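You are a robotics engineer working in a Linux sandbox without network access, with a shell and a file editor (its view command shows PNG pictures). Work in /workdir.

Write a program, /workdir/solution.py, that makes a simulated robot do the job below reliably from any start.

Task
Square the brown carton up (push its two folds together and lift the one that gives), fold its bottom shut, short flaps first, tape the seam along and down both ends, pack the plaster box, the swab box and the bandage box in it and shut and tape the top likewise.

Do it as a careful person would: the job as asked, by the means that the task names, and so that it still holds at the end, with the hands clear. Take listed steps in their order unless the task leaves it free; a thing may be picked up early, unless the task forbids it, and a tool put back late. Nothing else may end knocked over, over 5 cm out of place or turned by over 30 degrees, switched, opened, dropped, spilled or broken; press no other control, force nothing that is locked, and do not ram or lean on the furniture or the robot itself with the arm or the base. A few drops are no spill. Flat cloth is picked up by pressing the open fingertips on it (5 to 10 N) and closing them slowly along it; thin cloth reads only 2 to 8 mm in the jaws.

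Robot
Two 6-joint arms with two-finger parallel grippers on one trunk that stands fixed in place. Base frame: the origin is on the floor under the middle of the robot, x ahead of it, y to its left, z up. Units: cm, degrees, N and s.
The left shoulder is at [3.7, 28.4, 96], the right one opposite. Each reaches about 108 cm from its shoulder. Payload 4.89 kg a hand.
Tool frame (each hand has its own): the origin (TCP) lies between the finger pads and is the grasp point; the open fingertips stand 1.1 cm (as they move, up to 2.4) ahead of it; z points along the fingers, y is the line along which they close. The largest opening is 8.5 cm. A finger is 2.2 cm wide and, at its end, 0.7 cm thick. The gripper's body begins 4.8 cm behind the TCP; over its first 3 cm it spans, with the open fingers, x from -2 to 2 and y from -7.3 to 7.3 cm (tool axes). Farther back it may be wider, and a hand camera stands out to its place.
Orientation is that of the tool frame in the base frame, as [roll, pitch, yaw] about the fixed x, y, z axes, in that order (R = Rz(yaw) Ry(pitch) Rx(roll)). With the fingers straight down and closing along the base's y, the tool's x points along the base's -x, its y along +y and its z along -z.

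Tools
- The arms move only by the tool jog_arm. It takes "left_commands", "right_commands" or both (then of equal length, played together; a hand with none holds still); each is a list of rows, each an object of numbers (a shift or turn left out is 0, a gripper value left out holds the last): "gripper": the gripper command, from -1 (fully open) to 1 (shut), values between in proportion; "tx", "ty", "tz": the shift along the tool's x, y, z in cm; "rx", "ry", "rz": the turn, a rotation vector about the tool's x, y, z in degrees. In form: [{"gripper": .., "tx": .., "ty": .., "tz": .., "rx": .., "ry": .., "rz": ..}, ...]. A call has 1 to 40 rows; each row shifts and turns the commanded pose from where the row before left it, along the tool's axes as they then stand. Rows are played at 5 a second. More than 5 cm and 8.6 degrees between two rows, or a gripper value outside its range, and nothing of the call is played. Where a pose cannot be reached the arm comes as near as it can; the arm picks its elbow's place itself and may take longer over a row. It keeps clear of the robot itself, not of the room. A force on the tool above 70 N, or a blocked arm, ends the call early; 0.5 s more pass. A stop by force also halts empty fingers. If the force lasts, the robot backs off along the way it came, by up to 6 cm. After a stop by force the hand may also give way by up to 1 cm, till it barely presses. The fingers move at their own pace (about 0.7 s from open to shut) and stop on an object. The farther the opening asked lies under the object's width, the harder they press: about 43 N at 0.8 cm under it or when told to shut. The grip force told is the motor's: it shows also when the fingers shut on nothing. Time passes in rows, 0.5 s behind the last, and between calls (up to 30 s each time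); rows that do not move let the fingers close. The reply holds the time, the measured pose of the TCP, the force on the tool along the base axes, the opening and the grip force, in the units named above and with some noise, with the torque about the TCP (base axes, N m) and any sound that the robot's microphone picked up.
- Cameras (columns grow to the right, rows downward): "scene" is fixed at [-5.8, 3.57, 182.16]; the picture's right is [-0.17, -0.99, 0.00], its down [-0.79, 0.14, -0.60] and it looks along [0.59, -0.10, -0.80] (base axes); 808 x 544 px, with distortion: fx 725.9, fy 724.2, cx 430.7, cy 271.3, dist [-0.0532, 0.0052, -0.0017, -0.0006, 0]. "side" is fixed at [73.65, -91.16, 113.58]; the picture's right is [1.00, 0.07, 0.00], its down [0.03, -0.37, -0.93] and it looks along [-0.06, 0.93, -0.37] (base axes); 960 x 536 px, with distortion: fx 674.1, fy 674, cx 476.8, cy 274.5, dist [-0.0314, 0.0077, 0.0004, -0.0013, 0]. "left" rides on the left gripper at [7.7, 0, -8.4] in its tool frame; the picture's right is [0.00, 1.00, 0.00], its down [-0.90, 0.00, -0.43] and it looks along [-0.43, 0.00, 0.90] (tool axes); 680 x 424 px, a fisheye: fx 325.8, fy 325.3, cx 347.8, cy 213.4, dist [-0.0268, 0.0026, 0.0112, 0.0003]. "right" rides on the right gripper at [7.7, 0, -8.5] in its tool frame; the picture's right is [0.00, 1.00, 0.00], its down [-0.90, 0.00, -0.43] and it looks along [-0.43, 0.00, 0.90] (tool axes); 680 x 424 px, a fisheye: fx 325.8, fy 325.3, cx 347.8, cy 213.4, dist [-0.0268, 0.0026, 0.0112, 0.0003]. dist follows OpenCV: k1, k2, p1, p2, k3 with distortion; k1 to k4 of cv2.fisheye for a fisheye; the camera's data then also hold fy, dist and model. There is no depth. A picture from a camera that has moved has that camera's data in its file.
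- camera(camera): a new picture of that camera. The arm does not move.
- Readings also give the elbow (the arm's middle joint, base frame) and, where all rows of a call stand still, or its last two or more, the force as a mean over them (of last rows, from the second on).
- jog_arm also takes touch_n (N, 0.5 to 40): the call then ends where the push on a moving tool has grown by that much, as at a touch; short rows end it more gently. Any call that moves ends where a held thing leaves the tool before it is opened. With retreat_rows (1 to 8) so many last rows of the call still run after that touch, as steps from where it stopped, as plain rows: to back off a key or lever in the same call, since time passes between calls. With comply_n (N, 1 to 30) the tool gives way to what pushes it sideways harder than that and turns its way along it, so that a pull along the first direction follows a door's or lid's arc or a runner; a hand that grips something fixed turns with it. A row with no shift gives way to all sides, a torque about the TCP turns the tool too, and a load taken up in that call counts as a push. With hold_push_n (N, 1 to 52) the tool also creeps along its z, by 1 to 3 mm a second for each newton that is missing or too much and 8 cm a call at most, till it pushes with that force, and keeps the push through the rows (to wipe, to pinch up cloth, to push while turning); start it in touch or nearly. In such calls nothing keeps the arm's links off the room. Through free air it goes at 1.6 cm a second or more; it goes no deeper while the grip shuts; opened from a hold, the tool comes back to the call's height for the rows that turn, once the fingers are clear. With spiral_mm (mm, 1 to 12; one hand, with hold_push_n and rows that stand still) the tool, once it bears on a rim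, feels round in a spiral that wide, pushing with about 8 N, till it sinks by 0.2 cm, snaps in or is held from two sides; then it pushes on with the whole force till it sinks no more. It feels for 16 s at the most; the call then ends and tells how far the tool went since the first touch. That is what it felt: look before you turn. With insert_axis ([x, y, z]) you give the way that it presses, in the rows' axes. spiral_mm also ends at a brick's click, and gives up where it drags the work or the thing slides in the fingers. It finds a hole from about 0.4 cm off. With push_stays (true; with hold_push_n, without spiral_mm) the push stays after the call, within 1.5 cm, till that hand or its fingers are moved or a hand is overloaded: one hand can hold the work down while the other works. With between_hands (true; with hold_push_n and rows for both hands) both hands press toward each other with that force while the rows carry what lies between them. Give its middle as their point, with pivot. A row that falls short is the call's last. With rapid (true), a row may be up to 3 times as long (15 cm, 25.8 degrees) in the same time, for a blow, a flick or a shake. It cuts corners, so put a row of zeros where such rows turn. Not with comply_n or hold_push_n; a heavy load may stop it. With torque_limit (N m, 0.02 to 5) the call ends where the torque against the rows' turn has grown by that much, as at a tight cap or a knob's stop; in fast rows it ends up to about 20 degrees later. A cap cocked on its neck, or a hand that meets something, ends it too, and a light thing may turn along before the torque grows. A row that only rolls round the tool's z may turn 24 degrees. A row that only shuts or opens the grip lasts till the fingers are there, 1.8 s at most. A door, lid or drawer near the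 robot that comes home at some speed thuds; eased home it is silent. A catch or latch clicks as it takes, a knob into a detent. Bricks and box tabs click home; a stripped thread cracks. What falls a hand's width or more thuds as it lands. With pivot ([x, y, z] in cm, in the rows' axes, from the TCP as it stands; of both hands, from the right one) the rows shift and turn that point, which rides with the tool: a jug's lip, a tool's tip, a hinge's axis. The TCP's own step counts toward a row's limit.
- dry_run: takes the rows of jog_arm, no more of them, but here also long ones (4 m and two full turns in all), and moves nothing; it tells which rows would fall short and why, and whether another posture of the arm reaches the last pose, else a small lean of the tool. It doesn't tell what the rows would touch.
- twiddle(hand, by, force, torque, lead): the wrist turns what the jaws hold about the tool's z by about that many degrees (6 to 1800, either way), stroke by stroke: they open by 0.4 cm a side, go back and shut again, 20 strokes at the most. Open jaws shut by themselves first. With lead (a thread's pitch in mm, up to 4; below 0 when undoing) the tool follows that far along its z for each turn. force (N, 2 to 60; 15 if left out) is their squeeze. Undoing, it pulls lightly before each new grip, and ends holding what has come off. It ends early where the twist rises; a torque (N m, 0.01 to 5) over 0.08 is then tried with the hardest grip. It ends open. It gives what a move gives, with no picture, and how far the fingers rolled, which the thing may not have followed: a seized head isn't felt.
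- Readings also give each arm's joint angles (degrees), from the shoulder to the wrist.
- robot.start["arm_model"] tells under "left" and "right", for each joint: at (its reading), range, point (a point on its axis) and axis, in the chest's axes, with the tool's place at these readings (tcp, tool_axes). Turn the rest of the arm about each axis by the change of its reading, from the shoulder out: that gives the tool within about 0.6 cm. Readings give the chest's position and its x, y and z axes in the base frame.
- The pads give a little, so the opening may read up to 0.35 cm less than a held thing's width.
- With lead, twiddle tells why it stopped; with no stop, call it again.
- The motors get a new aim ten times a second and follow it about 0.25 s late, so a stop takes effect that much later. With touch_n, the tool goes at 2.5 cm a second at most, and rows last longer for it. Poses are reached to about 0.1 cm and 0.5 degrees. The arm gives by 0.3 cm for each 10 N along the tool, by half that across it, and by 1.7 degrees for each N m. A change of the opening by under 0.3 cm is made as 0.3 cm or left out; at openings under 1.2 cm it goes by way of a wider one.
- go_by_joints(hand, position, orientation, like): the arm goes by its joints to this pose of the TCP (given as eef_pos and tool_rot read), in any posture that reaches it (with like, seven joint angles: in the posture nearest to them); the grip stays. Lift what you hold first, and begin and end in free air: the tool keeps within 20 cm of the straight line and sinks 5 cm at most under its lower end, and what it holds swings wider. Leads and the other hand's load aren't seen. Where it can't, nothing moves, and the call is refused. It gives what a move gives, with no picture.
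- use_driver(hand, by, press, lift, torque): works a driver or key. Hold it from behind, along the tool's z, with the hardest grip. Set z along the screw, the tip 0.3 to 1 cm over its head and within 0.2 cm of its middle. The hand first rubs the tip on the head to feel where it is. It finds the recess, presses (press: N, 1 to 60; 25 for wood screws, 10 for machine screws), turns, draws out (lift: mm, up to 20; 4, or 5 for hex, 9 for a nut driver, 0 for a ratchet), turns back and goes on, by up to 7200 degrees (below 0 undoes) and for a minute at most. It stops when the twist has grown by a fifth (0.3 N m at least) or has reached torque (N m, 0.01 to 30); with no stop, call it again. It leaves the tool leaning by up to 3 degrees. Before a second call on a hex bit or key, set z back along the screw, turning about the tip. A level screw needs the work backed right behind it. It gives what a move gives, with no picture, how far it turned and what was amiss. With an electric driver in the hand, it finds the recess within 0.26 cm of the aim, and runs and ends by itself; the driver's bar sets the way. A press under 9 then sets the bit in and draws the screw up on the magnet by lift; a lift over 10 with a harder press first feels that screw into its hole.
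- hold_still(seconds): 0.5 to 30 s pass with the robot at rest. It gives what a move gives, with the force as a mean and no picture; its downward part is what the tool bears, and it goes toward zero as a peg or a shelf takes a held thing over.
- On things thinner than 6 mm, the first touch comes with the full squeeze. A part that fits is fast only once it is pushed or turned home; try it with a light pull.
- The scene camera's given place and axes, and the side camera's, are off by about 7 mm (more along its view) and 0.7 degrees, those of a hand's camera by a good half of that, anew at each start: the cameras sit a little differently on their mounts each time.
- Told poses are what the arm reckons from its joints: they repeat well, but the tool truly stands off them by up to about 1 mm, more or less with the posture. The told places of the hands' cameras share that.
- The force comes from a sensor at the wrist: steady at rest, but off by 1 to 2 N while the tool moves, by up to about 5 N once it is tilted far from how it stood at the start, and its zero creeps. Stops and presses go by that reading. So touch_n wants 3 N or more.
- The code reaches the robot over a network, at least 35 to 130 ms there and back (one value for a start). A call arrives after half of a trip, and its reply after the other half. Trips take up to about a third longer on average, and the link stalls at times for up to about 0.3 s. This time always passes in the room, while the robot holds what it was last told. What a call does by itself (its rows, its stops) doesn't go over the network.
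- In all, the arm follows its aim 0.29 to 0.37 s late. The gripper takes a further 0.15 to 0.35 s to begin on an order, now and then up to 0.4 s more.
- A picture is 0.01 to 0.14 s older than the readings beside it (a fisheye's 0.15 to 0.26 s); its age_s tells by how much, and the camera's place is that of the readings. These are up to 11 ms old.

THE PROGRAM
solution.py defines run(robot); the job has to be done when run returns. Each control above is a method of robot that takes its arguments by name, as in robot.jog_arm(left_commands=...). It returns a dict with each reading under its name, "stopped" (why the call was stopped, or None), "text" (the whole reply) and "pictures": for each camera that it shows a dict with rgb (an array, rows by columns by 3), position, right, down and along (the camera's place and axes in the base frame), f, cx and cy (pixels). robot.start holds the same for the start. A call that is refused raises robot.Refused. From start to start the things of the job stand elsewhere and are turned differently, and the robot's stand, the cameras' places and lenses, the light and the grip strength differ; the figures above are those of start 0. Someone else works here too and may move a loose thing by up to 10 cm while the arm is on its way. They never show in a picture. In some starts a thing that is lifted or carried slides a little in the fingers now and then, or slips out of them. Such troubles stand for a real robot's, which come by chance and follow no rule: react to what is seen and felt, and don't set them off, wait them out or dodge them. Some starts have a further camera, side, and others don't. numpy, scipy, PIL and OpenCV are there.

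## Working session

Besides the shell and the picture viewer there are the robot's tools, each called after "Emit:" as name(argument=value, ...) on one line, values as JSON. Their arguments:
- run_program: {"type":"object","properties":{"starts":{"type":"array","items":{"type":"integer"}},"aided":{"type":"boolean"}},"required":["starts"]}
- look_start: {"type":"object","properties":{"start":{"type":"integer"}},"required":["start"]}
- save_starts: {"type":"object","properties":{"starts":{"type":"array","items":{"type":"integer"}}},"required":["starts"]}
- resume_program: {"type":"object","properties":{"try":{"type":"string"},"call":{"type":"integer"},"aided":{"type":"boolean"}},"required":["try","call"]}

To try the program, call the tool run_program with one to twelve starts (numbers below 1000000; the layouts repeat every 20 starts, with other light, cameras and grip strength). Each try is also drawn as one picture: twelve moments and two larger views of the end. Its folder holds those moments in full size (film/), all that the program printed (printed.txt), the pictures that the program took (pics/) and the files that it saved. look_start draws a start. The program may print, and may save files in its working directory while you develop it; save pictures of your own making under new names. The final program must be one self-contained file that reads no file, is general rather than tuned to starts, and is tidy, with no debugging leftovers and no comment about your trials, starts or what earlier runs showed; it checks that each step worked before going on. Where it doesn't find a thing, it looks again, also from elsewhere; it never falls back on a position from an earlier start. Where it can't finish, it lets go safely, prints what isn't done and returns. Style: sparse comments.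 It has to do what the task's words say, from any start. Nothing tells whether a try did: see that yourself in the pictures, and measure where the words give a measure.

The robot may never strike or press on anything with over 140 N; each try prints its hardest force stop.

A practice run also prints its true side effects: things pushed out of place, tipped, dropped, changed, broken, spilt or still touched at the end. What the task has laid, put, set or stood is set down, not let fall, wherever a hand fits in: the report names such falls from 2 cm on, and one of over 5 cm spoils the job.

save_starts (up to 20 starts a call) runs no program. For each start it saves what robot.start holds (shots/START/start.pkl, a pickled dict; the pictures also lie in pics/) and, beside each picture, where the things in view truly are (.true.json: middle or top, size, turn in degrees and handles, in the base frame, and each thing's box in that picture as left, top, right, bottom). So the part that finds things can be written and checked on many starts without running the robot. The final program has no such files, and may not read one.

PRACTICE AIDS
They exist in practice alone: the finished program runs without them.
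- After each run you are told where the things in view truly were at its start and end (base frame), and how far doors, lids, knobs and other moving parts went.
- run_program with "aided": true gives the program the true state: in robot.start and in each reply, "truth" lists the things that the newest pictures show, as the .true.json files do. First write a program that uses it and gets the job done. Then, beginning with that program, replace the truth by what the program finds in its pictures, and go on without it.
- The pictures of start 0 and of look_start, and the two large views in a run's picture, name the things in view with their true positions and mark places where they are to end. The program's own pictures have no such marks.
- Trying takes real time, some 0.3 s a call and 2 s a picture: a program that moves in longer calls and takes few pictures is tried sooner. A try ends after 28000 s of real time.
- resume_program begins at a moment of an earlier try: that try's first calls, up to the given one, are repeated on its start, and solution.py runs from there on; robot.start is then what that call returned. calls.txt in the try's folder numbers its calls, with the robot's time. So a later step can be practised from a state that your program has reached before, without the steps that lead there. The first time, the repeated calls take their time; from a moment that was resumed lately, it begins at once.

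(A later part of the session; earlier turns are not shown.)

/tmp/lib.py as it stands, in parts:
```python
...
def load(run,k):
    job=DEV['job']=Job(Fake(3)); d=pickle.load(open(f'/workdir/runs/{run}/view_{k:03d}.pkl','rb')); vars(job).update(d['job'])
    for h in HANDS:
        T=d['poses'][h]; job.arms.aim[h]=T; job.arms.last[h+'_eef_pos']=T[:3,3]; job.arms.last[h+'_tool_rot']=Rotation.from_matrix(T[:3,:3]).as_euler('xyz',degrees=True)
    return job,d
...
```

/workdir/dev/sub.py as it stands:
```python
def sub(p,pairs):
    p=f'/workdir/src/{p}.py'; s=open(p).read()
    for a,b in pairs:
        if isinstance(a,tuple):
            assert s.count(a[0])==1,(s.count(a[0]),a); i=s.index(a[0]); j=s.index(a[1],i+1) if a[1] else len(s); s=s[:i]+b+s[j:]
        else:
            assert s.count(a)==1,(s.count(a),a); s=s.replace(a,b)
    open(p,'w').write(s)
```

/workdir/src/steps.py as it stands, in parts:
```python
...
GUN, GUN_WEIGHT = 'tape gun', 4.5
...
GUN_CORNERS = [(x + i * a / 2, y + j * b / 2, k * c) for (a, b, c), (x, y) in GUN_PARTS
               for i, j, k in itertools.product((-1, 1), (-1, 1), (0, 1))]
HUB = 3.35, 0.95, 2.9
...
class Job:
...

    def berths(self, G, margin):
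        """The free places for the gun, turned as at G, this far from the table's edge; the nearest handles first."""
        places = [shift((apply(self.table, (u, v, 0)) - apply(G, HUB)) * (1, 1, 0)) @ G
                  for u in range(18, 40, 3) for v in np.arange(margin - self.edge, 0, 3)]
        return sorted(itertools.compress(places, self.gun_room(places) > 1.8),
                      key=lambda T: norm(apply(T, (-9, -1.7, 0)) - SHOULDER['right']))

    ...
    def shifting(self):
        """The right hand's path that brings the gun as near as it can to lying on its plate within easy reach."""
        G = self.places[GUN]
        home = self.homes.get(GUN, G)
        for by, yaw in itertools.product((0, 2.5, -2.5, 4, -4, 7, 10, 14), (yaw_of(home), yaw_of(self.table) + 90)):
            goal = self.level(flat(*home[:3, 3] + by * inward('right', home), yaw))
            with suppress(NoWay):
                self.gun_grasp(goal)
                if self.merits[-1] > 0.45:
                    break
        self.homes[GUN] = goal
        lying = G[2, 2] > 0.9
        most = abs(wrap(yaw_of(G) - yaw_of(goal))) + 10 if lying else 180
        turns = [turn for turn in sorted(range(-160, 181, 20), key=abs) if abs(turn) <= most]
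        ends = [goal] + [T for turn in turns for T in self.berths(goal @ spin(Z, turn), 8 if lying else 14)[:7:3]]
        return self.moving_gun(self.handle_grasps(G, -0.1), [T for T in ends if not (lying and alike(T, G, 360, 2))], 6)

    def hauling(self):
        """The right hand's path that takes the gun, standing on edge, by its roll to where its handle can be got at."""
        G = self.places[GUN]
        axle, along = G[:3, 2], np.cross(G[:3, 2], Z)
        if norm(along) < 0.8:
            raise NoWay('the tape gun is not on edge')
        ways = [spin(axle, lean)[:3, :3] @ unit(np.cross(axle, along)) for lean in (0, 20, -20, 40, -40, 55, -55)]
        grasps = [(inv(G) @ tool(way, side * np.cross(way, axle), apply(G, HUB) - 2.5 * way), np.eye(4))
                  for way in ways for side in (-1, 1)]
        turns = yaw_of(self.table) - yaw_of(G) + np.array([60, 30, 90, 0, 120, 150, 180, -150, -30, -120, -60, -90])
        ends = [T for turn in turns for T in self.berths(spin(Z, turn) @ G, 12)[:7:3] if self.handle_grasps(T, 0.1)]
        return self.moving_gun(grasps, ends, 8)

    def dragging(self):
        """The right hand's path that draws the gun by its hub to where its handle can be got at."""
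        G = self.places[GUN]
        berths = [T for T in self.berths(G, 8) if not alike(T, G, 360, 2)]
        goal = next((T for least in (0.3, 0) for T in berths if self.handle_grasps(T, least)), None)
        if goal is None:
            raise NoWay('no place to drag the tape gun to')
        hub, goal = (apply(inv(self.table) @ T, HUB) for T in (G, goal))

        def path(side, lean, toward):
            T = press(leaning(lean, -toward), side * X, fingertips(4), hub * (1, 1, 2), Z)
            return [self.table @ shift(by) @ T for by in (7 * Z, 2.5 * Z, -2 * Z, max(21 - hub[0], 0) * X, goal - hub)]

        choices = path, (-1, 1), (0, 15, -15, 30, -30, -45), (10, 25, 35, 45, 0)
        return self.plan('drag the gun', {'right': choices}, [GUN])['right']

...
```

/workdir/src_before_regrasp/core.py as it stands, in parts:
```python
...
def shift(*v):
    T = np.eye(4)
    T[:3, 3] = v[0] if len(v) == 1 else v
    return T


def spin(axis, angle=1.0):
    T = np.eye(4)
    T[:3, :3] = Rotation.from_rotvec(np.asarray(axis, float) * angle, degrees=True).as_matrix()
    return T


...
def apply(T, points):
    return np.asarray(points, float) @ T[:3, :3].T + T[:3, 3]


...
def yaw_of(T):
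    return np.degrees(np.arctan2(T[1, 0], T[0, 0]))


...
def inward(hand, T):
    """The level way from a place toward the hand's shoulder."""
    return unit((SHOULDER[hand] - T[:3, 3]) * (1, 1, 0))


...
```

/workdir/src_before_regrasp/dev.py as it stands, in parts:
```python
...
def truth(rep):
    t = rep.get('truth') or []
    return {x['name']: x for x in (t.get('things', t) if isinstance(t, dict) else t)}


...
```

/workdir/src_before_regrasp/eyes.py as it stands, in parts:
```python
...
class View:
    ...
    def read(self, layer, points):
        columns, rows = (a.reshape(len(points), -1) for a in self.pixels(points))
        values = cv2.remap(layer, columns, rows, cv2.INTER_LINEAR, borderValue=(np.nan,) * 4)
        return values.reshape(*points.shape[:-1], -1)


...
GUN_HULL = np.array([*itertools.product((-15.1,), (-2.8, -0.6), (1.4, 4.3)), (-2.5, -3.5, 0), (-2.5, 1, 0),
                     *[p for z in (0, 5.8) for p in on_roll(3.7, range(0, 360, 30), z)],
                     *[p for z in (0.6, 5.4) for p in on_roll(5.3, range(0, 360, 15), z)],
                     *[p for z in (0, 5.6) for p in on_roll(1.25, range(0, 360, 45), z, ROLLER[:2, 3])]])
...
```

Emit:
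run_program(starts=[189,195,149,175,183,191], aided=true)

```text
start 189: the program ran to its end; ended at 406 s after 146 calls; force stops 0; side effects: none; picture: runs/064_start189/film.png
truly, at the start (base frame, cm): brown carton middle [75.0, -13.7, 72.2], turned -35.0 degrees; plaster box middle [48.2, 4.7, 73.6], turned -97.0 degrees; brown carton inside top [72.6, -17.2, 79.8], turned -35.0 degrees; swab box middle [58.9, 9.9, 73.9], turned -44.0 degrees; bandage box middle [69.1, 14.5, 73.8], turned -7.0 degrees; brown carton left bottom flap middle [67.4, -18.4, 72.8], turned to 0.0 degrees (shut 90.0, open 0.0); brown carton front bottom flap middle [70.0, -20.8, 72.2], turned to 0.0 degrees (shut 90.0, open 0.0); brown carton left wall middle [72.1, -11.7, 72.8], turned to 2.0 degrees (shut 90.0, open 0.0); brown carton left top flap middle [76.9, -5.0, 72.8], turned to 0.0 degrees (shut 90.0, open 0.0); brown carton back bottom flap middle [82.3, -29.4, 73.1], turned to 0.0 degrees (shut 90.0, open 0.0)
truly, at the end (base frame, cm): brown carton middle [66.0, -20.5, 84.4], turned -47.0 degrees; plaster box middle [48.2, 4.7, 73.6], turned -97.0 degrees; brown carton inside top [71.6, -15.4, 88.6], turned -47.0 degrees; swab box middle [58.9, 9.9, 73.9], turned -44.0 degrees; bandage box middle [69.1, 14.5, 73.8], turned -7.0 degrees; brown carton back bottom flap middle [74.7, -13.0, 89.2], turned to 90.3 degrees (shut 90.0, open 0.0); brown carton left bottom flap middle [66.7, -10.1, 88.8], turned to 90.0 degrees (shut 90.0, open 0.0); red tape gun middle [109.4, -31.7, 74.9], turned 40.0 degrees; brown carton back wall middle [77.5, -10.4, 84.4], turned to 91.5 degrees (shut 90.0, open 0.0); brown carton front bottom flap middle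 [68.8, -18.0, 89.2], turned to 90.1 degrees (shut 90.0, open 0.0); brown carton left wall middle [64.2, -7.2, 84.4], turned to 88.5 degrees (shut 90.0, open 0.0); brown carton right bottom flap middle [76.8, -20.9, 88.8], turned to 90.0 degrees (shut 90.0, open 0.0); brown carton right wall middle [79.3, -23.7, 84.4], turned to 88.5 degrees (shut 90.0, open 0.0); brown carton back top flap middle [77.5, -10.5, 75.8], turned to 1.5 degrees (shut 90.0, open 0.0); brown carton left top flap middle [64.2, -7.2, 76.2], turned to 0.0 degrees (shut 90.0, open 0.0); brown carton front top flap middle [66.0, -20.6, 75.8], turned to -0.4 degrees (shut 90.0, open 0.0)
truly, parts that move: brown carton left bottom flap turns from 90 (shut) to 0 (open) degrees: 0 at the start, 0 to 99.4 on the way, 90 at the end; brown carton front bottom flap turns from 90 (shut) to 0 (open) degrees: 0 at the start, 0 to 90.8 on the way, 90.1 at the end; brown carton left wall turns from 90 (shut) to 0 (open) degrees: 2 at the start, 2 to 134.9 on the way, 88.5 at the end; brown carton left top flap turns from 90 (shut) to 0 (open) degrees: 0 at the start, 0 to 0 on the way, 0 at the end; brown carton back bottom flap turns from 90 (shut) to 0 (open) degrees: 0 at the start, 0 to 90.3 on the way, 90.3 at the end; brown carton right bottom flap turns from 90 (shut) to 0 (open) degrees: -0 at the start, -0 to 97.6 on the way, 90 at the end; brown carton right wall turns from 90 (shut) to 0 (open) degrees: 2 at the start, 2 to 134.9 on the way, 88.5 at the end; brown carton back wall turns from 90 (shut) to 0 (open) degrees: 178 at the start, 45.1 to 178 on the way, 91.5 at the end

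start 195: the program ran to its end; ended at 329 s after 117 calls; force stops 0; side effects: none; picture: runs/064_start195/film.png
truly, at the start (base frame, cm): brown carton middle [77.5, -16.9, 72.2], turned -53.0 degrees; plaster box middle [51.9, 0.7, 73.6], turned 175.0 degrees; brown carton inside top [74.2, -19.5, 79.8], turned -53.0 degrees; swab box middle [56.8, 11.8, 73.9], turned -46.0 degrees; bandage box middle [69.6, 14.1, 73.8], turned 120.0 degrees; brown carton back bottom flap middle [79.7, -34.1, 73.1], turned to 0.0 degrees (shut 90.0, open 0.0); brown carton front bottom flap middle [70.6, -22.2, 72.2], turned to 0.0 degrees (shut 90.0, open 0.0); brown carton left bottom flap middle [68.8, -19.1, 72.8], turned to 0.0 degrees (shut 90.0, open 0.0); brown carton right bottom flap middle [82.1, -36.7, 72.4], turned to -0.0 degrees (shut 90.0, open 0.0); brown carton back wall middle [86.6, -28.9, 73.1], turned to 178.0 degrees (shut 90.0, open 0.0); brown carton left wall middle [75.4, -14.1, 72.8], turned to 2.0 degrees (shut 90.0, open 0.0); brown carton right wall middle [88.7, -31.7, 72.4], turned to 2.0 degrees (shut 90.0, open 0.0); brown carton back top flap middle [93.4, -23.7, 73.1], turned to 0.0 degrees (shut 90.0, open 0.0); brown carton left top flap middle [82.0, -9.2, 72.8], turned to 0.0 degrees (shut 90.0, open 0.0); brown carton front top flap middle [84.4, -11.7, 72.2], turned to 0.0 degrees (shut 90.0, open 0.0); brown carton right top flap middle [95.3, -26.7, 72.4], turned to -0.0 degrees (shut 90.0, open 0.0)
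truly, at the end (base frame, cm): brown carton middle [66.0, -20.6, 84.4], turned -45.0 degrees; plaster box middle [51.9, 0.7, 73.6], turned 175.0 degrees; brown carton inside top [71.4, -15.2, 88.6], turned -45.0 degrees; swab box middle [56.8, 11.8, 73.9], turned -46.0 degrees; bandage box middle [69.6, 14.1, 73.8], turned 120.0 degrees; brown carton back bottom flap middle [74.3, -12.6, 89.2], turned to 90.3 degrees (shut 90.0, open 0.0); brown carton left bottom flap middle [66.3, -10.1, 88.8], turned to 90.0 degrees (shut 90.0, open 0.0); red tape gun middle [108.3, -35.2, 74.9], turned 47.0 degrees; brown carton front bottom flap middle [68.7, -17.9, 89.2], turned to 90.2 degrees (shut 90.0, open 0.0); brown carton back wall middle [77.0, -9.9, 84.4], turned to 90.8 degrees (shut 90.0, open 0.0); brown carton left wall middle [63.6, -7.3, 84.4], turned to 89.2 degrees (shut 90.0, open 0.0); brown carton right bottom flap middle [76.7, -20.4, 88.8], turned to 90.0 degrees (shut 90.0, open 0.0); brown carton right wall middle [79.4, -23.2, 84.4], turned to 89.2 degrees (shut 90.0, open 0.0); brown carton back top flap middle [76.9, -10.0, 75.8], turned to 1.9 degrees (shut 90.0, open 0.0); brown carton left top flap middle [63.6, -7.3, 76.2], turned to 0.0 degrees (shut 90.0, open 0.0); brown carton front top flap middle [66.0, -20.7, 75.8], turned to -0.4 degrees (shut 90.0, open 0.0)
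truly, parts that move: brown carton back bottom flap turns from 90 (shut) to 0 (open) degrees: 0 at the start, 0 to 90.3 on the way, 90.3 at the end; brown carton front bottom flap turns from 90 (shut) to 0 (open) degrees: 0 at the start, 0 to 90.8 on the way, 90.2 at the end; brown carton left bottom flap turns from 90 (shut) to 0 (open) degrees: 0 at the start, 0 to 99.2 on the way, 90 at the end; brown carton right bottom flap turns from 90 (shut) to 0 (open) degrees: -0 at the start, -0 to 98.4 on the way, 90 at the end; brown carton back wall turns from 90 (shut) to 0 (open) degrees: 178 at the start, 45.2 to 178 on the way, 90.8 at the end; brown carton left wall turns from 90 (shut) to 0 (open) degrees: 2 at the start, 2 to 134.8 on the way, 89.2 at the end; brown carton right wall turns from 90 (shut) to 0 (open) degrees: 2 at the start, 2 to 134.8 on the way, 89.2 at the end; brown carton back top flap turns from 90 (shut) to 0 (open) degrees: 0 at the start, -0.7 to 2.3 on the way, 1.9 at the end

start 149: the program ran to its end; ended at 343 s after 121 calls; force stops 0; side effects: none; picture: runs/064_start149/film.png
truly, at the start (base frame, cm): brown carton middle [75.0, -13.7, 72.2], turned -35.0 degrees; plaster box middle [48.2, 4.8, 73.6], turned -97.0 degrees; brown carton inside top [72.6, -17.2, 79.8], turned -35.0 degrees; swab box middle [58.9, 9.9, 73.9], turned -44.0 degrees; bandage box middle [69.1, 14.5, 73.8], turned -7.0 degrees; brown carton left bottom flap middle [67.4, -18.4, 72.8], turned to 0.0 degrees (shut 90.0, open 0.0); brown carton front bottom flap middle [70.0, -20.8, 72.2], turned to 0.0 degrees (shut 90.0, open 0.0); brown carton back bottom flap middle [82.3, -29.4, 73.1], turned to 0.0 degrees (shut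 90.0, open 0.0); brown carton left wall middle [72.1, -11.7, 72.8], turned to 2.0 degrees (shut 90.0, open 0.0); brown carton right bottom flap middle [85.4, -31.1, 72.4], turned to -0.0 degrees (shut 90.0, open 0.0); brown carton back wall middle [87.2, -22.3, 73.1], turned to 178.0 degrees (shut 90.0, open 0.0); brown carton left top flap middle [76.9, -5.0, 72.8], turned to 0.0 degrees (shut 90.0, open 0.0); brown carton right wall middle [90.1, -24.4, 72.4], turned to 2.0 degrees (shut 90.0, open 0.0); brown carton front top flap middle [80.0, -6.7, 72.2], turned to 0.0 degrees (shut 90.0, open 0.0); carton leaflet middle [97.6, 0.7, 85.3], turned -45.0 degrees
truly, at the end (base frame, cm): brown carton middle [68.2, -22.1, 84.4], turned -44.0 degrees; plaster box middle [48.2, 4.8, 73.6], turned -97.0 degrees; brown carton inside top [73.6, -16.7, 88.6], turned -44.0 degrees; swab box middle [58.9, 9.9, 73.9], turned -44.0 degrees; bandage box middle [69.1, 14.5, 73.8], turned -7.0 degrees; brown carton back bottom flap middle [76.3, -13.9, 89.2], turned to 90.3 degrees (shut 90.0, open 0.0); brown carton left bottom flap middle [68.3, -11.5, 88.8], turned to 90.0 degrees (shut 90.0, open 0.0); red tape gun middle [108.7, -32.0, 74.9], turned 41.0 degrees; brown carton back wall middle [79.0, -11.2, 84.4], turned to 90.0 degrees (shut 90.0, open 0.0); brown carton front bottom flap middle [70.9, -19.4, 89.2], turned to 90.2 degrees (shut 90.0, open 0.0); brown carton left wall middle [65.6, -8.8, 84.4], turned to 90.0 degrees (shut 90.0, open 0.0); brown carton right bottom flap middle [78.8, -21.8, 88.8], turned to 90.0 degrees (shut 90.0, open 0.0); brown carton back top flap middle [78.9, -11.2, 75.8], turned to 1.6 degrees (shut 90.0, open 0.0); brown carton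 right wall middle [81.6, -24.5, 84.4], turned to 90.0 degrees (shut 90.0, open 0.0); brown carton left top flap middle [65.6, -8.8, 76.2], turned to 0.0 degrees (shut 90.0, open 0.0); brown carton front top flap middle [68.2, -22.2, 75.8], turned to -0.5 degrees (shut 90.0, open 0.0)
truly, parts that move: brown carton left bottom flap turns from 90 (shut) to 0 (open) degrees: 0 at the start, 0 to 98.9 on the way, 90 at the end; brown carton front bottom flap turns from 90 (shut) to 0 (open) degrees: 0 at the start, 0 to 90.6 on the way, 90.2 at the end; brown carton back bottom flap turns from 90 (shut) to 0 (open) degrees: 0 at the start, 0 to 90.3 on the way, 90.3 at the end; brown carton left wall turns from 90 (shut) to 0 (open) degrees: 2 at the start, 2 to 134.6 on the way, 90 at the end; brown carton right bottom flap turns from 90 (shut) to 0 (open) degrees: -0 at the start, -0 to 97.7 on the way, 90 at the end; brown carton back wall turns from 90 (shut) to 0 (open) degrees: 178 at the start, 45.4 to 178 on the way, 90 at the end; brown carton left top flap turns from 90 (shut) to 0 (open) degrees: 0 at the start, 0 to 0 on the way, 0 at the end; brown carton right wall turns from 90 (shut) to 0 (open) degrees: 2 at the start, 2 to 134.6 on the way, 90 at the end

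start 175: the program ran to its end; ended at 332 s after 114 calls; force stops 0; side effects: none; picture: runs/064_start175/film.png
truly, at the start (base frame, cm): brown carton middle [77.5, -16.9, 72.2], turned -53.0 degrees; plaster box middle [51.9, 0.7, 73.6], turned 175.0 degrees; brown carton inside top [74.2, -19.5, 79.8], turned -53.0 degrees; swab box middle [56.8, 11.8, 73.9], turned -46.0 degrees; bandage box middle [69.6, 14.1, 73.8], turned 120.0 degrees; brown carton back bottom flap middle [79.7, -34.1, 73.1], turned to 0.0 degrees (shut 90.0, open 0.0); brown carton front bottom flap middle [70.6, -22.2, 72.2], turned to 0.0 degrees (shut 90.0, open 0.0); brown carton left bottom flap middle [68.8, -19.1, 72.8], turned to 0.0 degrees (shut 90.0, open 0.0); brown carton right bottom flap middle [82.1, -36.7, 72.4], turned to -0.0 degrees (shut 90.0, open 0.0); brown carton back wall middle [86.6, -28.9, 73.1], turned to 178.0 degrees (shut 90.0, open 0.0); brown carton left wall middle [75.4, -14.1, 72.8], turned to 2.0 degrees (shut 90.0, open 0.0); brown carton right wall middle [88.7, -31.7, 72.4], turned to 2.0 degrees (shut 90.0, open 0.0); brown carton back top flap middle [93.4, -23.7, 73.1], turned to 0.0 degrees (shut 90.0, open 0.0); brown carton left top flap middle [82.0, -9.2, 72.8], turned to 0.0 degrees (shut 90.0, open 0.0); brown carton front top flap middle [84.4, -11.7, 72.2], turned to 0.0 degrees (shut 90.0, open 0.0); brown carton right top flap middle [95.3, -26.7, 72.4], turned to -0.0 degrees (shut 90.0, open 0.0)
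truly, at the end (base frame, cm): brown carton middle [63.7, -19.0, 84.4], turned -45.0 degrees; plaster box middle [51.9, 0.7, 73.6], turned 175.0 degrees; brown carton inside top [69.2, -13.6, 88.6], turned -45.0 degrees; swab box middle [56.8, 11.8, 73.9], turned -46.0 degrees; bandage box middle [69.6, 14.1, 73.8], turned 120.0 degrees; brown carton back bottom flap middle [72.4, -11.3, 89.2], turned to 90.3 degrees (shut 90.0, open 0.0); brown carton left bottom flap middle [64.1, -8.6, 88.8], turned to 90.0 degrees (shut 90.0, open 0.0); red tape gun middle [108.7, -34.7, 74.9], turned 47.0 degrees; brown carton front bottom flap middle [66.5, -16.3, 89.2], turned to 90.2 degrees (shut 90.0, open 0.0); brown carton back wall middle [75.1, -8.6, 84.4], turned to 92.2 degrees (shut 90.0, open 0.0); brown carton left wall middle [61.6, -5.8, 84.4], turned to 87.8 degrees (shut 90.0, open 0.0); brown carton right bottom flap middle [74.7, -18.9, 88.8], turned to 90.0 degrees (shut 90.0, open 0.0); brown carton right wall middle [77.3, -21.7, 84.4], turned to 87.8 degrees (shut 90.0, open 0.0); brown carton back top flap middle [75.0, -8.7, 75.8], turned to 1.6 degrees (shut 90.0, open 0.0); brown carton left top flap middle [61.6, -5.8, 76.2], turned to -0.0 degrees (shut 90.0, open 0.0); brown carton front top flap middle [63.7, -19.0, 75.8], turned to 0.2 degrees (shut 90.0, open 0.0)
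truly, parts that move: brown carton back bottom flap turns from 90 (shut) to 0 (open) degrees: 0 at the start, -2 to 90.3 on the way, 90.3 at the end; brown carton front bottom flap turns from 90 (shut) to 0 (open) degrees: 0 at the start, -1.4 to 90.7 on the way, 90.2 at the end; brown carton left bottom flap turns from 90 (shut) to 0 (open) degrees: 0 at the start, 0 to 99.6 on the way, 90 at the end; brown carton right bottom flap turns from 90 (shut) to 0 (open) degrees: -0 at the start, -0 to 97.5 on the way, 90 at the end; brown carton back wall turns from 90 (shut) to 0 (open) degrees: 178 at the start, 45.6 to 178 on the way, 92.2 at the end; brown carton left wall turns from 90 (shut) to 0 (open) degrees: 2 at the start, 2 to 134.4 on the way, 87.8 at the end; brown carton right wall turns from 90 (shut) to 0 (open) degrees: 2 at the start, 2 to 134.4 on the way, 87.8 at the end; brown carton back top flap turns from 90 (shut) to 0 (open) degrees: 0 at the start, 0 to 3.2 on the way, 1.6 at the end

start 183: the program ran to its end; ended at 431 s after 162 calls; force stops 0; side effects: none; picture: runs/064_start183/film.png
truly, at the start (base frame, cm): brown carton middle [40.9, -14.1, 72.2], turned -99.0 degrees; plaster box middle [31.5, 13.5, 73.6], turned -103.0 degrees; brown carton inside top [36.8, -13.4, 79.8], turned -99.0 degrees; swab box middle [41.6, 7.5, 73.9], turned -87.0 degrees; bandage box middle [52.6, 12.3, 73.8], turned 164.0 degrees; carton leaflet middle [64.5, -23.2, 85.3], turned -90.0 degrees; brown carton back top flap middle [47.2, -30.2, 73.1], turned to 0.0 degrees (shut 90.0, open 0.0); brown carton right top flap middle [46.2, -33.6, 72.4], turned to -0.0 degrees (shut 90.0, open 0.0); brown carton back wall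 middle [38.6, -28.9, 73.1], turned to 178.0 degrees (shut 90.0, open 0.0); brown carton right wall middle [38.1, -32.4, 72.4], turned to 2.0 degrees (shut 90.0, open 0.0); brown carton front top flap middle [49.5, -15.4, 72.2], turned to 0.0 degrees (shut 90.0, open 0.0); brown carton left top flap middle [49.6, -11.9, 72.8], turned to 0.0 degrees (shut 90.0, open 0.0); red tape gun middle [50.3, -56.7, 74.9], turned -9.0 degrees; brown carton left wall middle [41.5, -10.6, 72.8], turned to 2.0 degrees (shut 90.0, open 0.0); brown carton back bottom flap middle [30.1, -27.6, 73.1], turned to 0.0 degrees (shut 90.0, open 0.0); brown carton right bottom flap middle [29.9, -31.1, 72.4], turned to -0.0 degrees (shut 90.0, open 0.0)
truly, at the end (base frame, cm): brown carton middle [35.7, -21.4, 84.4], turned -43.0 degrees; plaster box middle [31.5, 13.5, 73.6], turned -103.0 degrees; brown carton inside top [41.0, -15.7, 88.6], turned -43.0 degrees; swab box middle [41.6, 7.5, 73.9], turned -87.0 degrees; bandage box middle [52.6, 12.3, 73.8], turned 164.0 degrees; brown carton back bottom flap middle [43.3, -12.6, 89.2], turned to 90.3 degrees (shut 90.0, open 0.0); brown carton left bottom flap middle [35.5, -10.5, 88.8], turned to 90.0 degrees (shut 90.0, open 0.0); red tape gun middle [53.7, -57.8, 74.9], turned 0.0 degrees; brown carton back wall middle [45.9, -9.8, 84.4], turned to 88.4 degrees (shut 90.0, open 0.0); brown carton front bottom flap middle [38.3, -18.6, 89.2], turned to 90.0 degrees (shut 90.0, open 0.0); brown carton right bottom flap middle [46.1, -20.7, 88.8], turned to 90.0 degrees (shut 90.0, open 0.0); brown carton left wall middle [32.6, -8.0, 84.4], turned to 91.6 degrees (shut 90.0, open 0.0); brown carton right wall middle [49.0, -23.2,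 84.4], turned to 91.6 degrees (shut 90.0, open 0.0); brown carton back top flap middle [45.8, -9.9, 75.8], turned to 1.8 degrees (shut 90.0, open 0.0); brown carton left top flap middle [32.6, -8.0, 76.2], turned to 0.0 degrees (shut 90.0, open 0.0); brown carton front top flap middle [35.7, -21.3, 75.8], turned to 0.4 degrees (shut 90.0, open 0.0)
truly, parts that move: brown carton back top flap turns from 90 (shut) to 0 (open) degrees: 0 at the start, 0 to 3.4 on the way, 1.8 at the end; brown carton right top flap turns from 90 (shut) to 0 (open) degrees: -0 at the start, -0 to -0 on the way, -0 at the end; brown carton back wall turns from 90 (shut) to 0 (open) degrees: 178 at the start, 45.3 to 178 on the way, 88.4 at the end; brown carton right wall turns from 90 (shut) to 0 (open) degrees: 2 at the start, 2 to 134.7 on the way, 91.6 at the end; brown carton front top flap turns from 90 (shut) to 0 (open) degrees: 0 at the start, 0 to 2.3 on the way, 0.4 at the end; brown carton left top flap turns from 90 (shut) to 0 (open) degrees: 0 at the start, 0 to 0 on the way, 0 at the end; brown carton left wall turns from 90 (shut) to 0 (open) degrees: 2 at the start, 2 to 134.7 on the way, 91.6 at the end; brown carton back bottom flap turns from 90 (shut) to 0 (open) degrees: 0 at the start, -3.9 to 90.3 on the way, 90.3 at the end

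start 191: the program ran to its end; ended at 439 s after 180 calls; force stops 0; side effects: carton gun on the floor; picture: runs/064_start191/film.png
truly, at the start (base frame, cm): brown carton middle [68.1, -10.5, 72.2], turned -45.0 degrees; plaster box middle [41.5, 4.3, 73.6], turned 129.0 degrees; brown carton inside top [65.1, -13.5, 79.8], turned -45.0 degrees; swab box middle [45.9, 14.4, 73.9], turned -44.0 degrees; bandage box middle [60.9, 18.6, 73.8], turned -77.0 degrees; brown carton left bottom flap middle [59.8, -13.8, 72.8], turned to 0.0 degrees (shut 90.0, open 0.0); brown carton front bottom flap middle [62.0, -16.6, 72.2], turned to 0.0 degrees (shut 90.0, open 0.0); brown carton back bottom flap middle [72.6, -27.2, 73.1], turned to 0.0 degrees (shut 90.0, open 0.0); brown carton left wall middle [65.6, -8.0, 72.8], turned to 2.0 degrees (shut 90.0, open 0.0); carton leaflet middle [86.5, 2.9, 85.3], turned -43.0 degrees; brown carton right bottom flap middle [75.3, -29.4, 72.4], turned to -0.0 degrees (shut 90.0, open 0.0); brown carton back wall middle [78.7, -21.1, 73.1], turned to 178.0 degrees (shut 90.0, open 0.0); brown carton left top flap middle [71.5, -2.2, 72.8], turned to 0.0 degrees (shut 90.0, open 0.0); brown carton right wall middle [81.2, -23.6, 72.4], turned to 2.0 degrees (shut 90.0, open 0.0); brown carton front top flap middle [74.2, -4.4, 72.2], turned to 0.0 degrees (shut 90.0, open 0.0); brown carton back top flap middle [84.8, -15.0, 73.1], turned to 0.0 degrees (shut 90.0, open 0.0)
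truly, at the end (base frame, cm): brown carton middle [55.3, -9.9, 84.4], turned -58.0 degrees; plaster box middle [41.5, 4.3, 73.6], turned 129.0 degrees; brown carton inside top [61.9, -5.9, 88.6], turned -58.0 degrees; swab box middle [45.9, 14.4, 73.9], turned -44.0 degrees; bandage box middle [60.9, 18.6, 73.8], turned -77.0 degrees; brown carton back bottom flap middle [65.3, -4.0, 89.2], turned to 90.3 degrees (shut 90.0, open 0.0); brown carton front bottom flap middle [58.6, -7.9, 89.2], turned to 89.9 degrees (shut 90.0, open 0.0); brown carton right bottom flap middle [65.9, -12.2, 88.8], turned to 90.0 degrees (shut 90.0, open 0.0); brown carton left bottom flap middle [58.0, 0.3, 88.8], turned to 90.0 degrees (shut 90.0, open 0.0); brown carton back wall middle [68.5, -2.0, 84.4], turned to 90.9 degrees (shut 90.0, open 0.0); brown carton right wall middle [67.8, -15.5, 84.4], turned to 89.1 degrees (shut 90.0, open 0.0); brown carton left wall middle [56.0, 3.5, 84.4], turned to 89.1 degrees (shut 90.0, open 0.0); brown carton back top flap middle [68.5, -2.0, 75.8], turned to 0.1 degrees (shut 90.0, open 0.0); brown carton right top flap middle [67.8, -15.4, 76.2], turned to 1.2 degrees (shut 90.0, open 0.0); brown carton front top flap middle [55.4, -9.9, 75.8], turned to 1.6 degrees (shut 90.0, open 0.0); brown carton left top flap middle [56.0, 3.5, 76.2], turned to -0.0 degrees (shut 90.0, open 0.0)
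truly, parts that move: brown carton left bottom flap turns from 90 (shut) to 0 (open) degrees: 0 at the start, 0 to 100.4 on the way, 90 at the end; brown carton front bottom flap turns from 90 (shut) to 0 (open) degrees: 0 at the start, -1.4 to 90.5 on the way, 89.9 at the end; brown carton back bottom flap turns from 90 (shut) to 0 (open) degrees: 0 at the start, -6 to 90.3 on the way, 90.3 at the end; brown carton left wall turns from 90 (shut) to 0 (open) degrees: 2 at the start, 2 to 134.6 on the way, 89.1 at the end; brown carton right bottom flap turns from 90 (shut) to 0 (open) degrees: -0 at the start, -0 to 92.8 on the way, 90 at the end; brown carton back wall turns from 90 (shut) to 0 (open) degrees: 178 at the start, 45.4 to 178 on the way, 90.9 at the end; brown carton left top flap turns from 90 (shut) to 0 (open) degrees: 0 at the start, 0 to 0 on the way, -0 at the end; brown carton right wall turns from 90 (shut) to 0 (open) degrees: 2 at the start, 2 to 134.6 on the way, 89.1 at the end
Stopped: cannot find the tape gun. Not done: shut and tape its bottom, turn it over, pack the plaster box, pack the swab box, pack the bandage box, shut and tape its top.
438.5 capped
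```

```bash
cd /workdir; for s in 189 195 149 175 183 191; do echo == $s; grep -E "DROP|fallen|SEE.*gun|gun shifted|dragged|shift the|TROUBLE|GOT" runs/064_start$s/log.txt | cut -c1-90 | tail -n +2 | head -18; done
```

```text
== 189
SEE #16 red tape gun at [32.5 -3.6] 85 err [ 0.06 -0.06] -1.0 1.0 
[gun shifted] t=210.7 stopped in row 11 (right hand): the force on the tool changed by as 
SEE #17 red tape gun at [30.9 -5.4] 85 err [-1.79  1.39] -1.5 1.0 
SEE #18 red tape gun at [30.8 -6. ] 85 err [-0.5 -0. ] -0.5 1.0 
DROP k 2 tilt 89 from [  6. -18.  38.] 3.24
SEE #21 red tape gun at [ 22.5 -16.5] 154 err [12.83  1.82] -34.8 1.0 
[gun shifted] t=330.0 stopped in row 11 (right hand): the force on the tool changed by as 
SEE #22 red tape gun at [ 18.7 -25.2] 85 err [ 0.   -0.04] -0.5 0.83 
SEE #23 red tape gun at [ 18.5 -25.6] 85 err [-0.39  0.14] 0.0 0.55 
SEE #24 red tape gun at [ 18.7 -25.3] 85 err [-0.   -0.03] -0.5 0.83 
SEE #25 red tape gun at [31.  -5.4] 84 err [ 0.03 -0.07] -0.8 1.0 
SEE #26 red tape gun at [30.9 -5.9] 84 err [-0.4   0.03] -0.8 1.0 
GOT IT True 405.6
== 195
SEE #14 red tape gun at [32.9 -7.2] 92 err [ 0.22 -0.53] -0.5 1.0 
SEE #15 red tape gun at [32.6 -8.3] 92 err [-0.83 -0.19] -0.2 1.0 
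DROP k 7 tilt 69 from [ 16. -14.  28.] 2.19
SEE #18 red tape gun at [33.2 -7. ] 92 err [ 0.13 -0.59] -0.5 1.0 
[gun shifted] t=281.4 stopped in row 10 (right hand): the force on the tool changed by as 
SEE #19 red tape gun at [ 19.4 -24.9] 91 err [ 0.04 -0.35] 0.2 0.92 
SEE #20 red tape gun at [ 19.2 -25.8] 92 err [-0.85 -0.11] 0.3 0.5 
SEE #21 red tape gun at [ 19.5 -24.9] 91 err [ 0.03 -0.37] 0.2 0.92 
GOT IT True 328.9
== 149
SEE #16 red tape gun at [32.9 -4. ] 85 err [-0.06  0.01] 0.0 1.0 
[gun shifted] t=208.8 stopped in row 11 (right hand): the force on the tool changed by as 
SEE #17 red tape gun at [31.2 -5.9] 86 err [-2.11  1.6 ] 0.5 1.0 
SEE #18 red tape gun at [31.1 -5.8] 86 err [-0.03  0.07] 0.8 0.94 
DROP k 6 tilt 76 from [ 15. -14.  30.] 2.21
SEE #21 red tape gun at [31.6 -4.2] 85 err [-0.25  0.09] 0.0 1.0 
SEE #22 red tape gun at [31.7 -4. ] 85 err [-0.03  0.03] 0.3 0.99 
GOT IT True 343.2
== 175
SEE #14 red tape gun at [32.9 -7.7] 92 err [-0.23 -0.34] 0.2 1.0 
SEE #15 red tape gun at [32.6 -8.3] 92 err [-0.79 -0.04] 0.2 1.0 
DROP k 6 tilt 76 from [ 12. -15.  30.] 2.21
SEE #18 red tape gun at [33.  -5.4] 92 err [-0.32 -0.31] 0.0 1.0 
[gun shifted] t=290.6 stopped in row 11 (right hand): the force on the tool changed by as 
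SEE #19 red tape gun at [32.9 -8.1] 92 err [-0.15 -0.27] 0.5 1.0 
SEE #20 red tape gun at [32.7 -8.7] 92 err [-0.73 -0.03] 0.2 1.0 
GOT IT True 331.5
== 183
SEE #16 red tape gun at [33.9 -4.5] 81 err [ 0.09 -0.27] 0.0 1.0 
[gun shifted] t=207.2 stopped in row 11 (right hand): the force on the tool changed by as 
SEE #17 red tape gun at [34.8 -2.1] 90 err [ 2.56 -0.81] 8.8 1.0 
SEE #18 red tape gun at [34.7 -2.8] 90 err [-0.62 -0.06] -0.5 1.0 
DROP k 8 tilt 62 from [15. -2. 25.] 3.0
SEE red tape gun none
SEE #22 red tape gun at [ 14.1 -18.9] 18 err [ -7.23 -17.93] -33.7 0.17 
SEE red tape gun none
SEE red tape gun none
SEE #25 red tape gun at [ 14.1 -19. ] 18 err [ -7.29 -17.99] -34.5 0.33 
SEE #28 fallen [ 14.  -18.9   0.1] [-2. -1. 19.] 0.6
SEE #31 fallen [ 14.  -18.7   0. ] [ 0.  0. 17.] 0.78
[gun shifted] t=364.0 stopped in row 11 (right hand): the force on the tool changed by as 
SEE #32 red tape gun at [34.9 -2.4] 89 err [ 18.49 -24.22] 37.2 1.0 
SEE #33 red tape gun at [34.8 -3. ] 90 err [-0.6  -0.07] -0.5 1.0 
SEE #34 red tape gun at [34.9 -1.3] 89 err [ 0.02 -0.19] -0.2 1.0 
SEE #35 red tape gun at [34.8 -2.1] 89 err [-0.8  -0.18] -0.2 1.0 
GOT IT True 431.1
== 191
SEE #14 red tape gun at [33.9 -7.9] 109 err [0.49 0.28] 0.8 1.0 
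SEE #15 red tape gun at [34. -8.] 110 err [0.43 0.23] 1.0 0.79 
DROP k 3 tilt 90 from [  4. -12.  37.] 3.84
SEE #18 red tape gun at [ 23.  -19.5] -150 err [11.85 -8.91] 17.0 0.25 
SEE #19 red tape gun at [ 23.  -19.6] -151 err [11.89 -9.02] 15.2 0.24 
SEE #20 red tape gun at [ 23.3 -20.1] -163 err [12.04 -9.6 ] 3.5 0.41 
SEE #21 red tape gun at [ 23.  -19.7] -150 err [11.8  -9.09] 16.8 0.25 
SEE #22 red tape gun at [ 22.9 -19.6] -150 err [11.79 -9.02] 16.7 0.33 
SEE #25 fallen [ 23.2 -19.4   6.6] [-162.  -10. -132.] 0.55
SEE #28 fallen [ 23.1 -19.4   6.5] [-164.  -10. -132.] 0.65
[gun shifted] t=319.1 stopped in row 4 (right hand): the force on the tool changed by as m
SEE red tape gun none
SEE red tape gun none
SEE red tape gun none
SEE red tape gun none
SEE red tape gun none
SEE fallen none
SEE fallen none
```

```bash
cd /workdir; grep -nE -A3 "gun lifted|gun shifted" runs/064_start191/log.txt | cut -c1-330; grep -n "plan shift\|route" runs/064_start191/log.txt; awk '$0 ~ /^ *1(2[5-9]|3[0-9]|4[0-5])[ :]/' runs/064_start191/calls.txt | cut -c1-150; ls runs/064_start191/pics | tail -32 | tr '\n' ' '; cat /tmp/lib.py
```

```text
55:[gun lifted] t=310.6  snap thud | l [-1.67  6.44 19.89] F [ 0.5 -1.6 19.4] g 0.0 | r [40.25 -2.13  5.91] F [-1.4  1.3 -3.1] g 2.2
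56:[gun shifted] t=319.1 stopped in row 4 (right hand): the force on the tool changed by as much as was asked; the commanded pose now lies on the row's line, as far along as the tool got  | l [-1.83  6.59 19.88] F [-6.1  3.  19.8] g 0.0 | r [ 18.02 -15.63  11.55] F [ 2.5 -1.9  0.7] g 2.2
57-    moved brown carton [-4.   8.5  0. ] tilt 90 t None
58-SEE red tape gun none
59-SEE red tape gun none
125 344.3 s camera
126 347.8 s jog_arm
127 347.9 s camera
128 351.4 s jog_arm
129 351.5 s camera
130 355.0 s jog_arm
131 355.1 s camera
132 358.6 s jog_arm
133 358.7 s camera
134 362.2 s jog_arm
135 362.4 s camera
136 365.9 s jog_arm
137 366.0 s camera
138 369.4 s jog_arm
139 369.6 s camera
140 373.1 s jog_arm
141 373.2 s camera
142 376.7 s jog_arm
143 376.8 s camera
144 380.3 s jog_arm
145 380.4 s camera
184_right.json 184_right.png 186_right.json 186_right.png 188_right.json 188_right.png 191_right.json 191_right.png 193_right.json 193_right.png 195_right.json 195_right.png 197_right.json 197_right.png 199_right.json 199_right.png 201_right.json 201_right.png 204_right.json 204_right.png 206_right.json 206_right.png 208_right.json 208_right.png 210_right.json 210_right.png 211_scene.json 211_scene.png 212_left.json 212_left.png 213_right.json 213_right.png import sys,pickle,glob; sys.path.insert(0,'/workdir/dev')
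from fake import *
exec(''.join(open(f'/workdir/src/{n}.py').read() for n in ('core','eyes','steps','dev')))
note=probe=report=lambda *a,**k:None
def load(run,k):
    job=DEV['job']=Job(Fake(3)); d=pickle.load(open(f'/workdir/runs/{run}/view_{k:03d}.pkl','rb')); vars(job).update(d['job'])
    for h in HANDS:
        T=d['poses'][h]; job.arms.aim[h]=T; job.arms.last[h+'_eef_pos']=T[:3,3]; job.arms.last[h+'_tool_rot']=Rotation.from_matrix(T[:3,:3]).as_euler('xyz',degrees=True)
    return job,d
import itertools
def why(job,names_only=None):
    old=Job.plan
    def plan(self,what,paths,but=('carton',),more=(),still=None,load=None,**k):
        if names_only is None or names_only in what:
            blocks=self.blocks(*but)+list(more)
            names=['beam','mast','table','wall','shelf','rail','leaflet']+[n for n in self.loose if n not in but for _ in self.loose[n]]+['more']*len(more)
            for hand,(path,*ch) in paths.items():
                R=[]
                for how in itertools.product(*ch):
                    p=Posture(hand,path(*how),(load or self.arms.load).get(hand,())); R.append((p.merit(blocks),how,p))
                for m,how,p in sorted(R,key=lambda r:-r[0])[:DEV.get('top',1)]:
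                    kk=p.ease.argmin(); rooms=[p.room([b]) for b in blocks]; j=int(np.argmin([r.min() for r in rooms]))
                    print(f'   {what} {hand} merit {m:.2f} {how} ease {p.ease[kk]:.2f}@{kk}/{len(p.ease)} q={p.q[kk].round().astype(int)} room {rooms[j].min():.1f} {names[j]}@{rooms[j].argmin()}')
        k['least']=-9
        r=old(self,what,paths,but,more,still,load,**k); print('  ->',what,round(self.merits[-1],2),self.picks); return r
    job.plan=plan.__get__(job)
```

View /workdir/runs/064_start191/film.png

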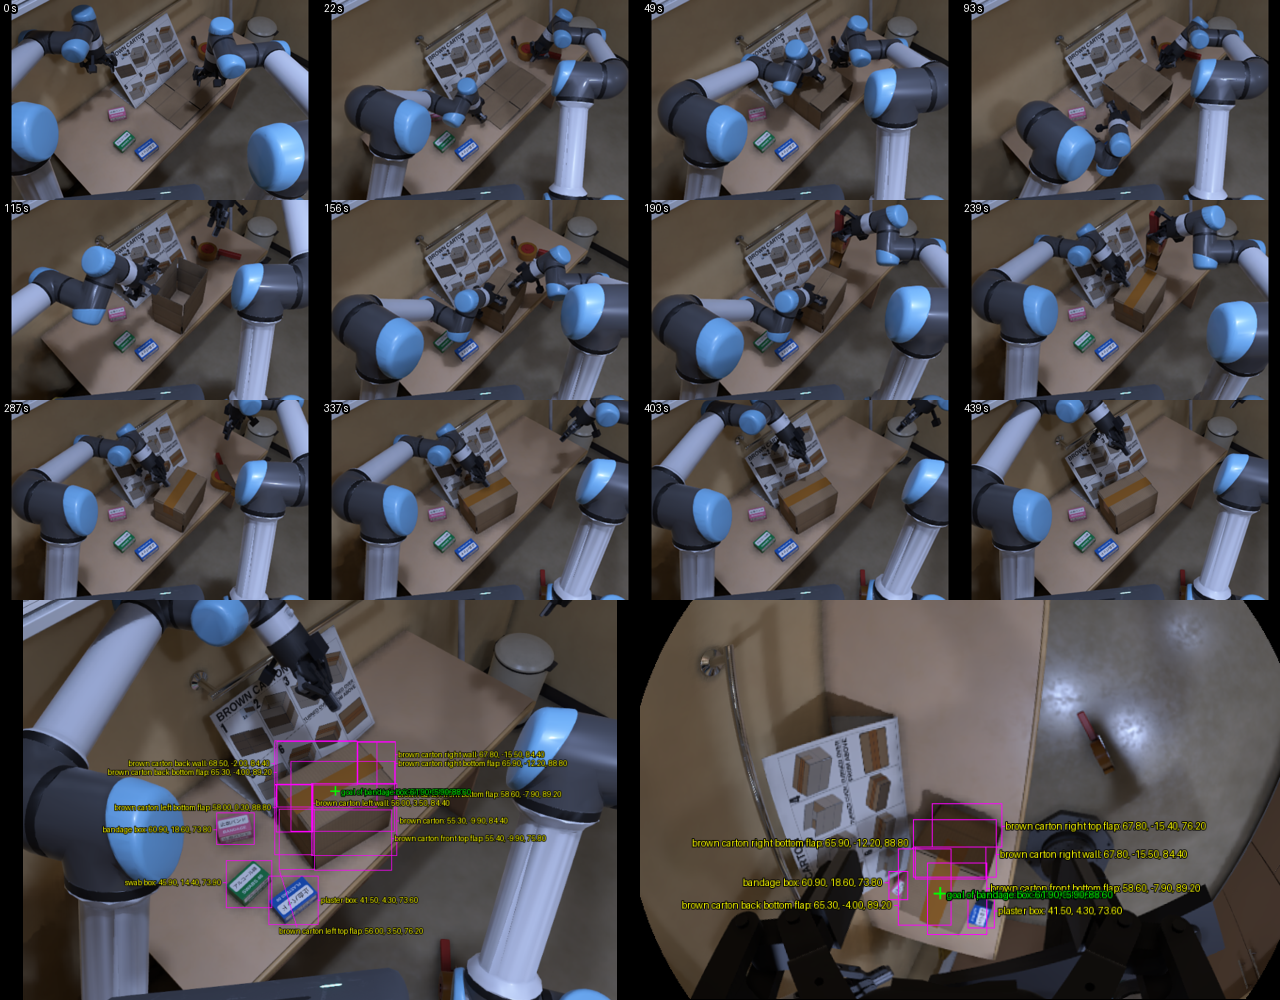

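```bash
cd /workdir; cat > /tmp/b191.py <<'EOF'
exec(open('/tmp/lib.py').read())
job,d=load('064_start191',29); 
G=job.places[GUN]; D=inv(job.table)@G; print('after',D[:3,3],Rotation.from_matrix(D[:3,:3]).as_euler('xyz',degrees=True), 'hub',apply(D,HUB),'edge',job.edge)
print('carton',(inv(job.table)@job.places['carton'])[:3,3],yaw_of(inv(job.table)@job.places['carton']))
print('home',(inv(job.table)@job.homes[GUN])[:3,3],yaw_of(inv(job.table)@job.homes[GUN]))
job,d=load('064_start191',28); G=job.places[GUN]; D=inv(job.table)@G; print('before',D[:3,3],Rotation.from_matrix(D[:3,:3]).as_euler('xyz',degrees=True))
for k in (28,29,30):
    _,d=load('064_start191',k); T=truth(d); print(k,d['time'],T.get('red tape gun'))
p=job.shifting(); print(job.merits[-1]); 
for T in (p[1],p[-1]): print(apply(inv(job.table),T[:3,3]), inv(job.table)[:3,:3]@T[:3,2])
N=inv(job.table)@p[-1]@inv(p[1])@G; print(N[:3,3],Rotation.from_matrix(N[:3,:3]).as_euler('xyz',degrees=True)); print(apply(N,GUN_HULL)[:,2].min(), apply(N,HUB))
EOF
python3 /tmp/b191.py
```

```text
after [ 20.34 -18.25   7.54] [-105.     0.    69.5] hub [ 19.12 -14.22   5.87] edge 27.8
carton [ -7.4  -16.62   0.  ] 9.750000000000004
home [34.01 -7.99  0.  ] 109.49999999999999
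before [ 23.17 -19.42   6.62] [-162.   -10.  -131.5]
28 None None
29 None None
30 None None
0.6327355355392493
[ 32.96 -12.14   2.3 ] [ 0.34 -0.06 -0.94]
[ 12.97 -28.84   8.45] [-0.97 -0.   -0.24]
[ 20.34 -18.25   7.54] [-105.     0.    69.5]
0.10352761804101274 [ 19.12 -14.22   5.87]
```

```bash
cd /workdir; python3 - <<'EOF'
exec(open('dev/sub.py').read())
sub('steps',[
('''    def berths(self, G, margin):
        """The free places for the gun, turned as at G, this far from the table's edge; the nearest handles first."""
''','''    def berths(self, G, overhang):
        """The free places on the table for the gun, turned as at G; those with the nearest handle come first."""
        margin = 8 if overhang else max(12, 3 + max((apply(G, HUB) - apply(G, GUN_CORNERS)) @ self.table[:3, 1]))
'''),
("np.arange(margin - self.edge, 0, 3)]","np.arange(margin - self.edge, 3, 3)]"),
("self.berths(G, 8) if not","self.berths(G, True) if not"),
("self.berths(spin(Z, turn) @ G, 12)[:7:3]","self.berths(spin(Z, turn) @ G, False)[:7:3]"),
("""        ends = [goal] + [T for turn in turns for T in self.berths(goal @ spin(Z, turn), 8 if lying else 14)[:7:3]]
""","""        ends = [shift(by * inward('right', goal)) @ goal for by in (0, 3, 6)]
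        ends += [T for turn in turns for T in self.berths(goal @ spin(Z, turn), lying)[:7:3]]
"""),
])
EOF
export TILT='[90,-90,180,90,0]'; (V=1 timeout 570 python3 dev/regrasp.py 30 9 3 0 1 2 4 5 7 8 10 > /tmp/r1.txt 2>&1 &  V=1 timeout 570 python3 dev/regrasp.py 30 15 6 12 11 13 14 16 17 18 19 > /tmp/r2.txt 2>&1; wait); cat /tmp/r1.txt /tmp/r2.txt | grep -E "bad|stuck|HIT|(\) . \(.*){4}|Error" | cut -c1-150
```

```text
   9 (29 -11 -84 t180) d (19 -18 -84 t180) s (21 -21 6 t90) s (18 -15 46) s (27 -10 86)
   9 (29 -10 -64 t180) d (17 -18 -64 t180) s (21 -21 6 t90) s (18 -15 46) s (27 -10 86)
   9 (36 -13 -134 t180) d (21 -20 -134 t180) s (20 -21 146 t90) s (28 -15 126) d (21 -23 126)
   1 (39 -21 -6 t90) s (20 -11 93) HIT
bad 0 hits 1 of 300
   15 (31 -5 -0 t90) stuck
   12 (39 -4 137 t90) stuck
   18 (38 -4 161 t180) d (24 -23 161 t180) s (19 -15 50 t90) s (18 -14 50) s (31 -11 90)
bad 2 hits 0 of 300
```

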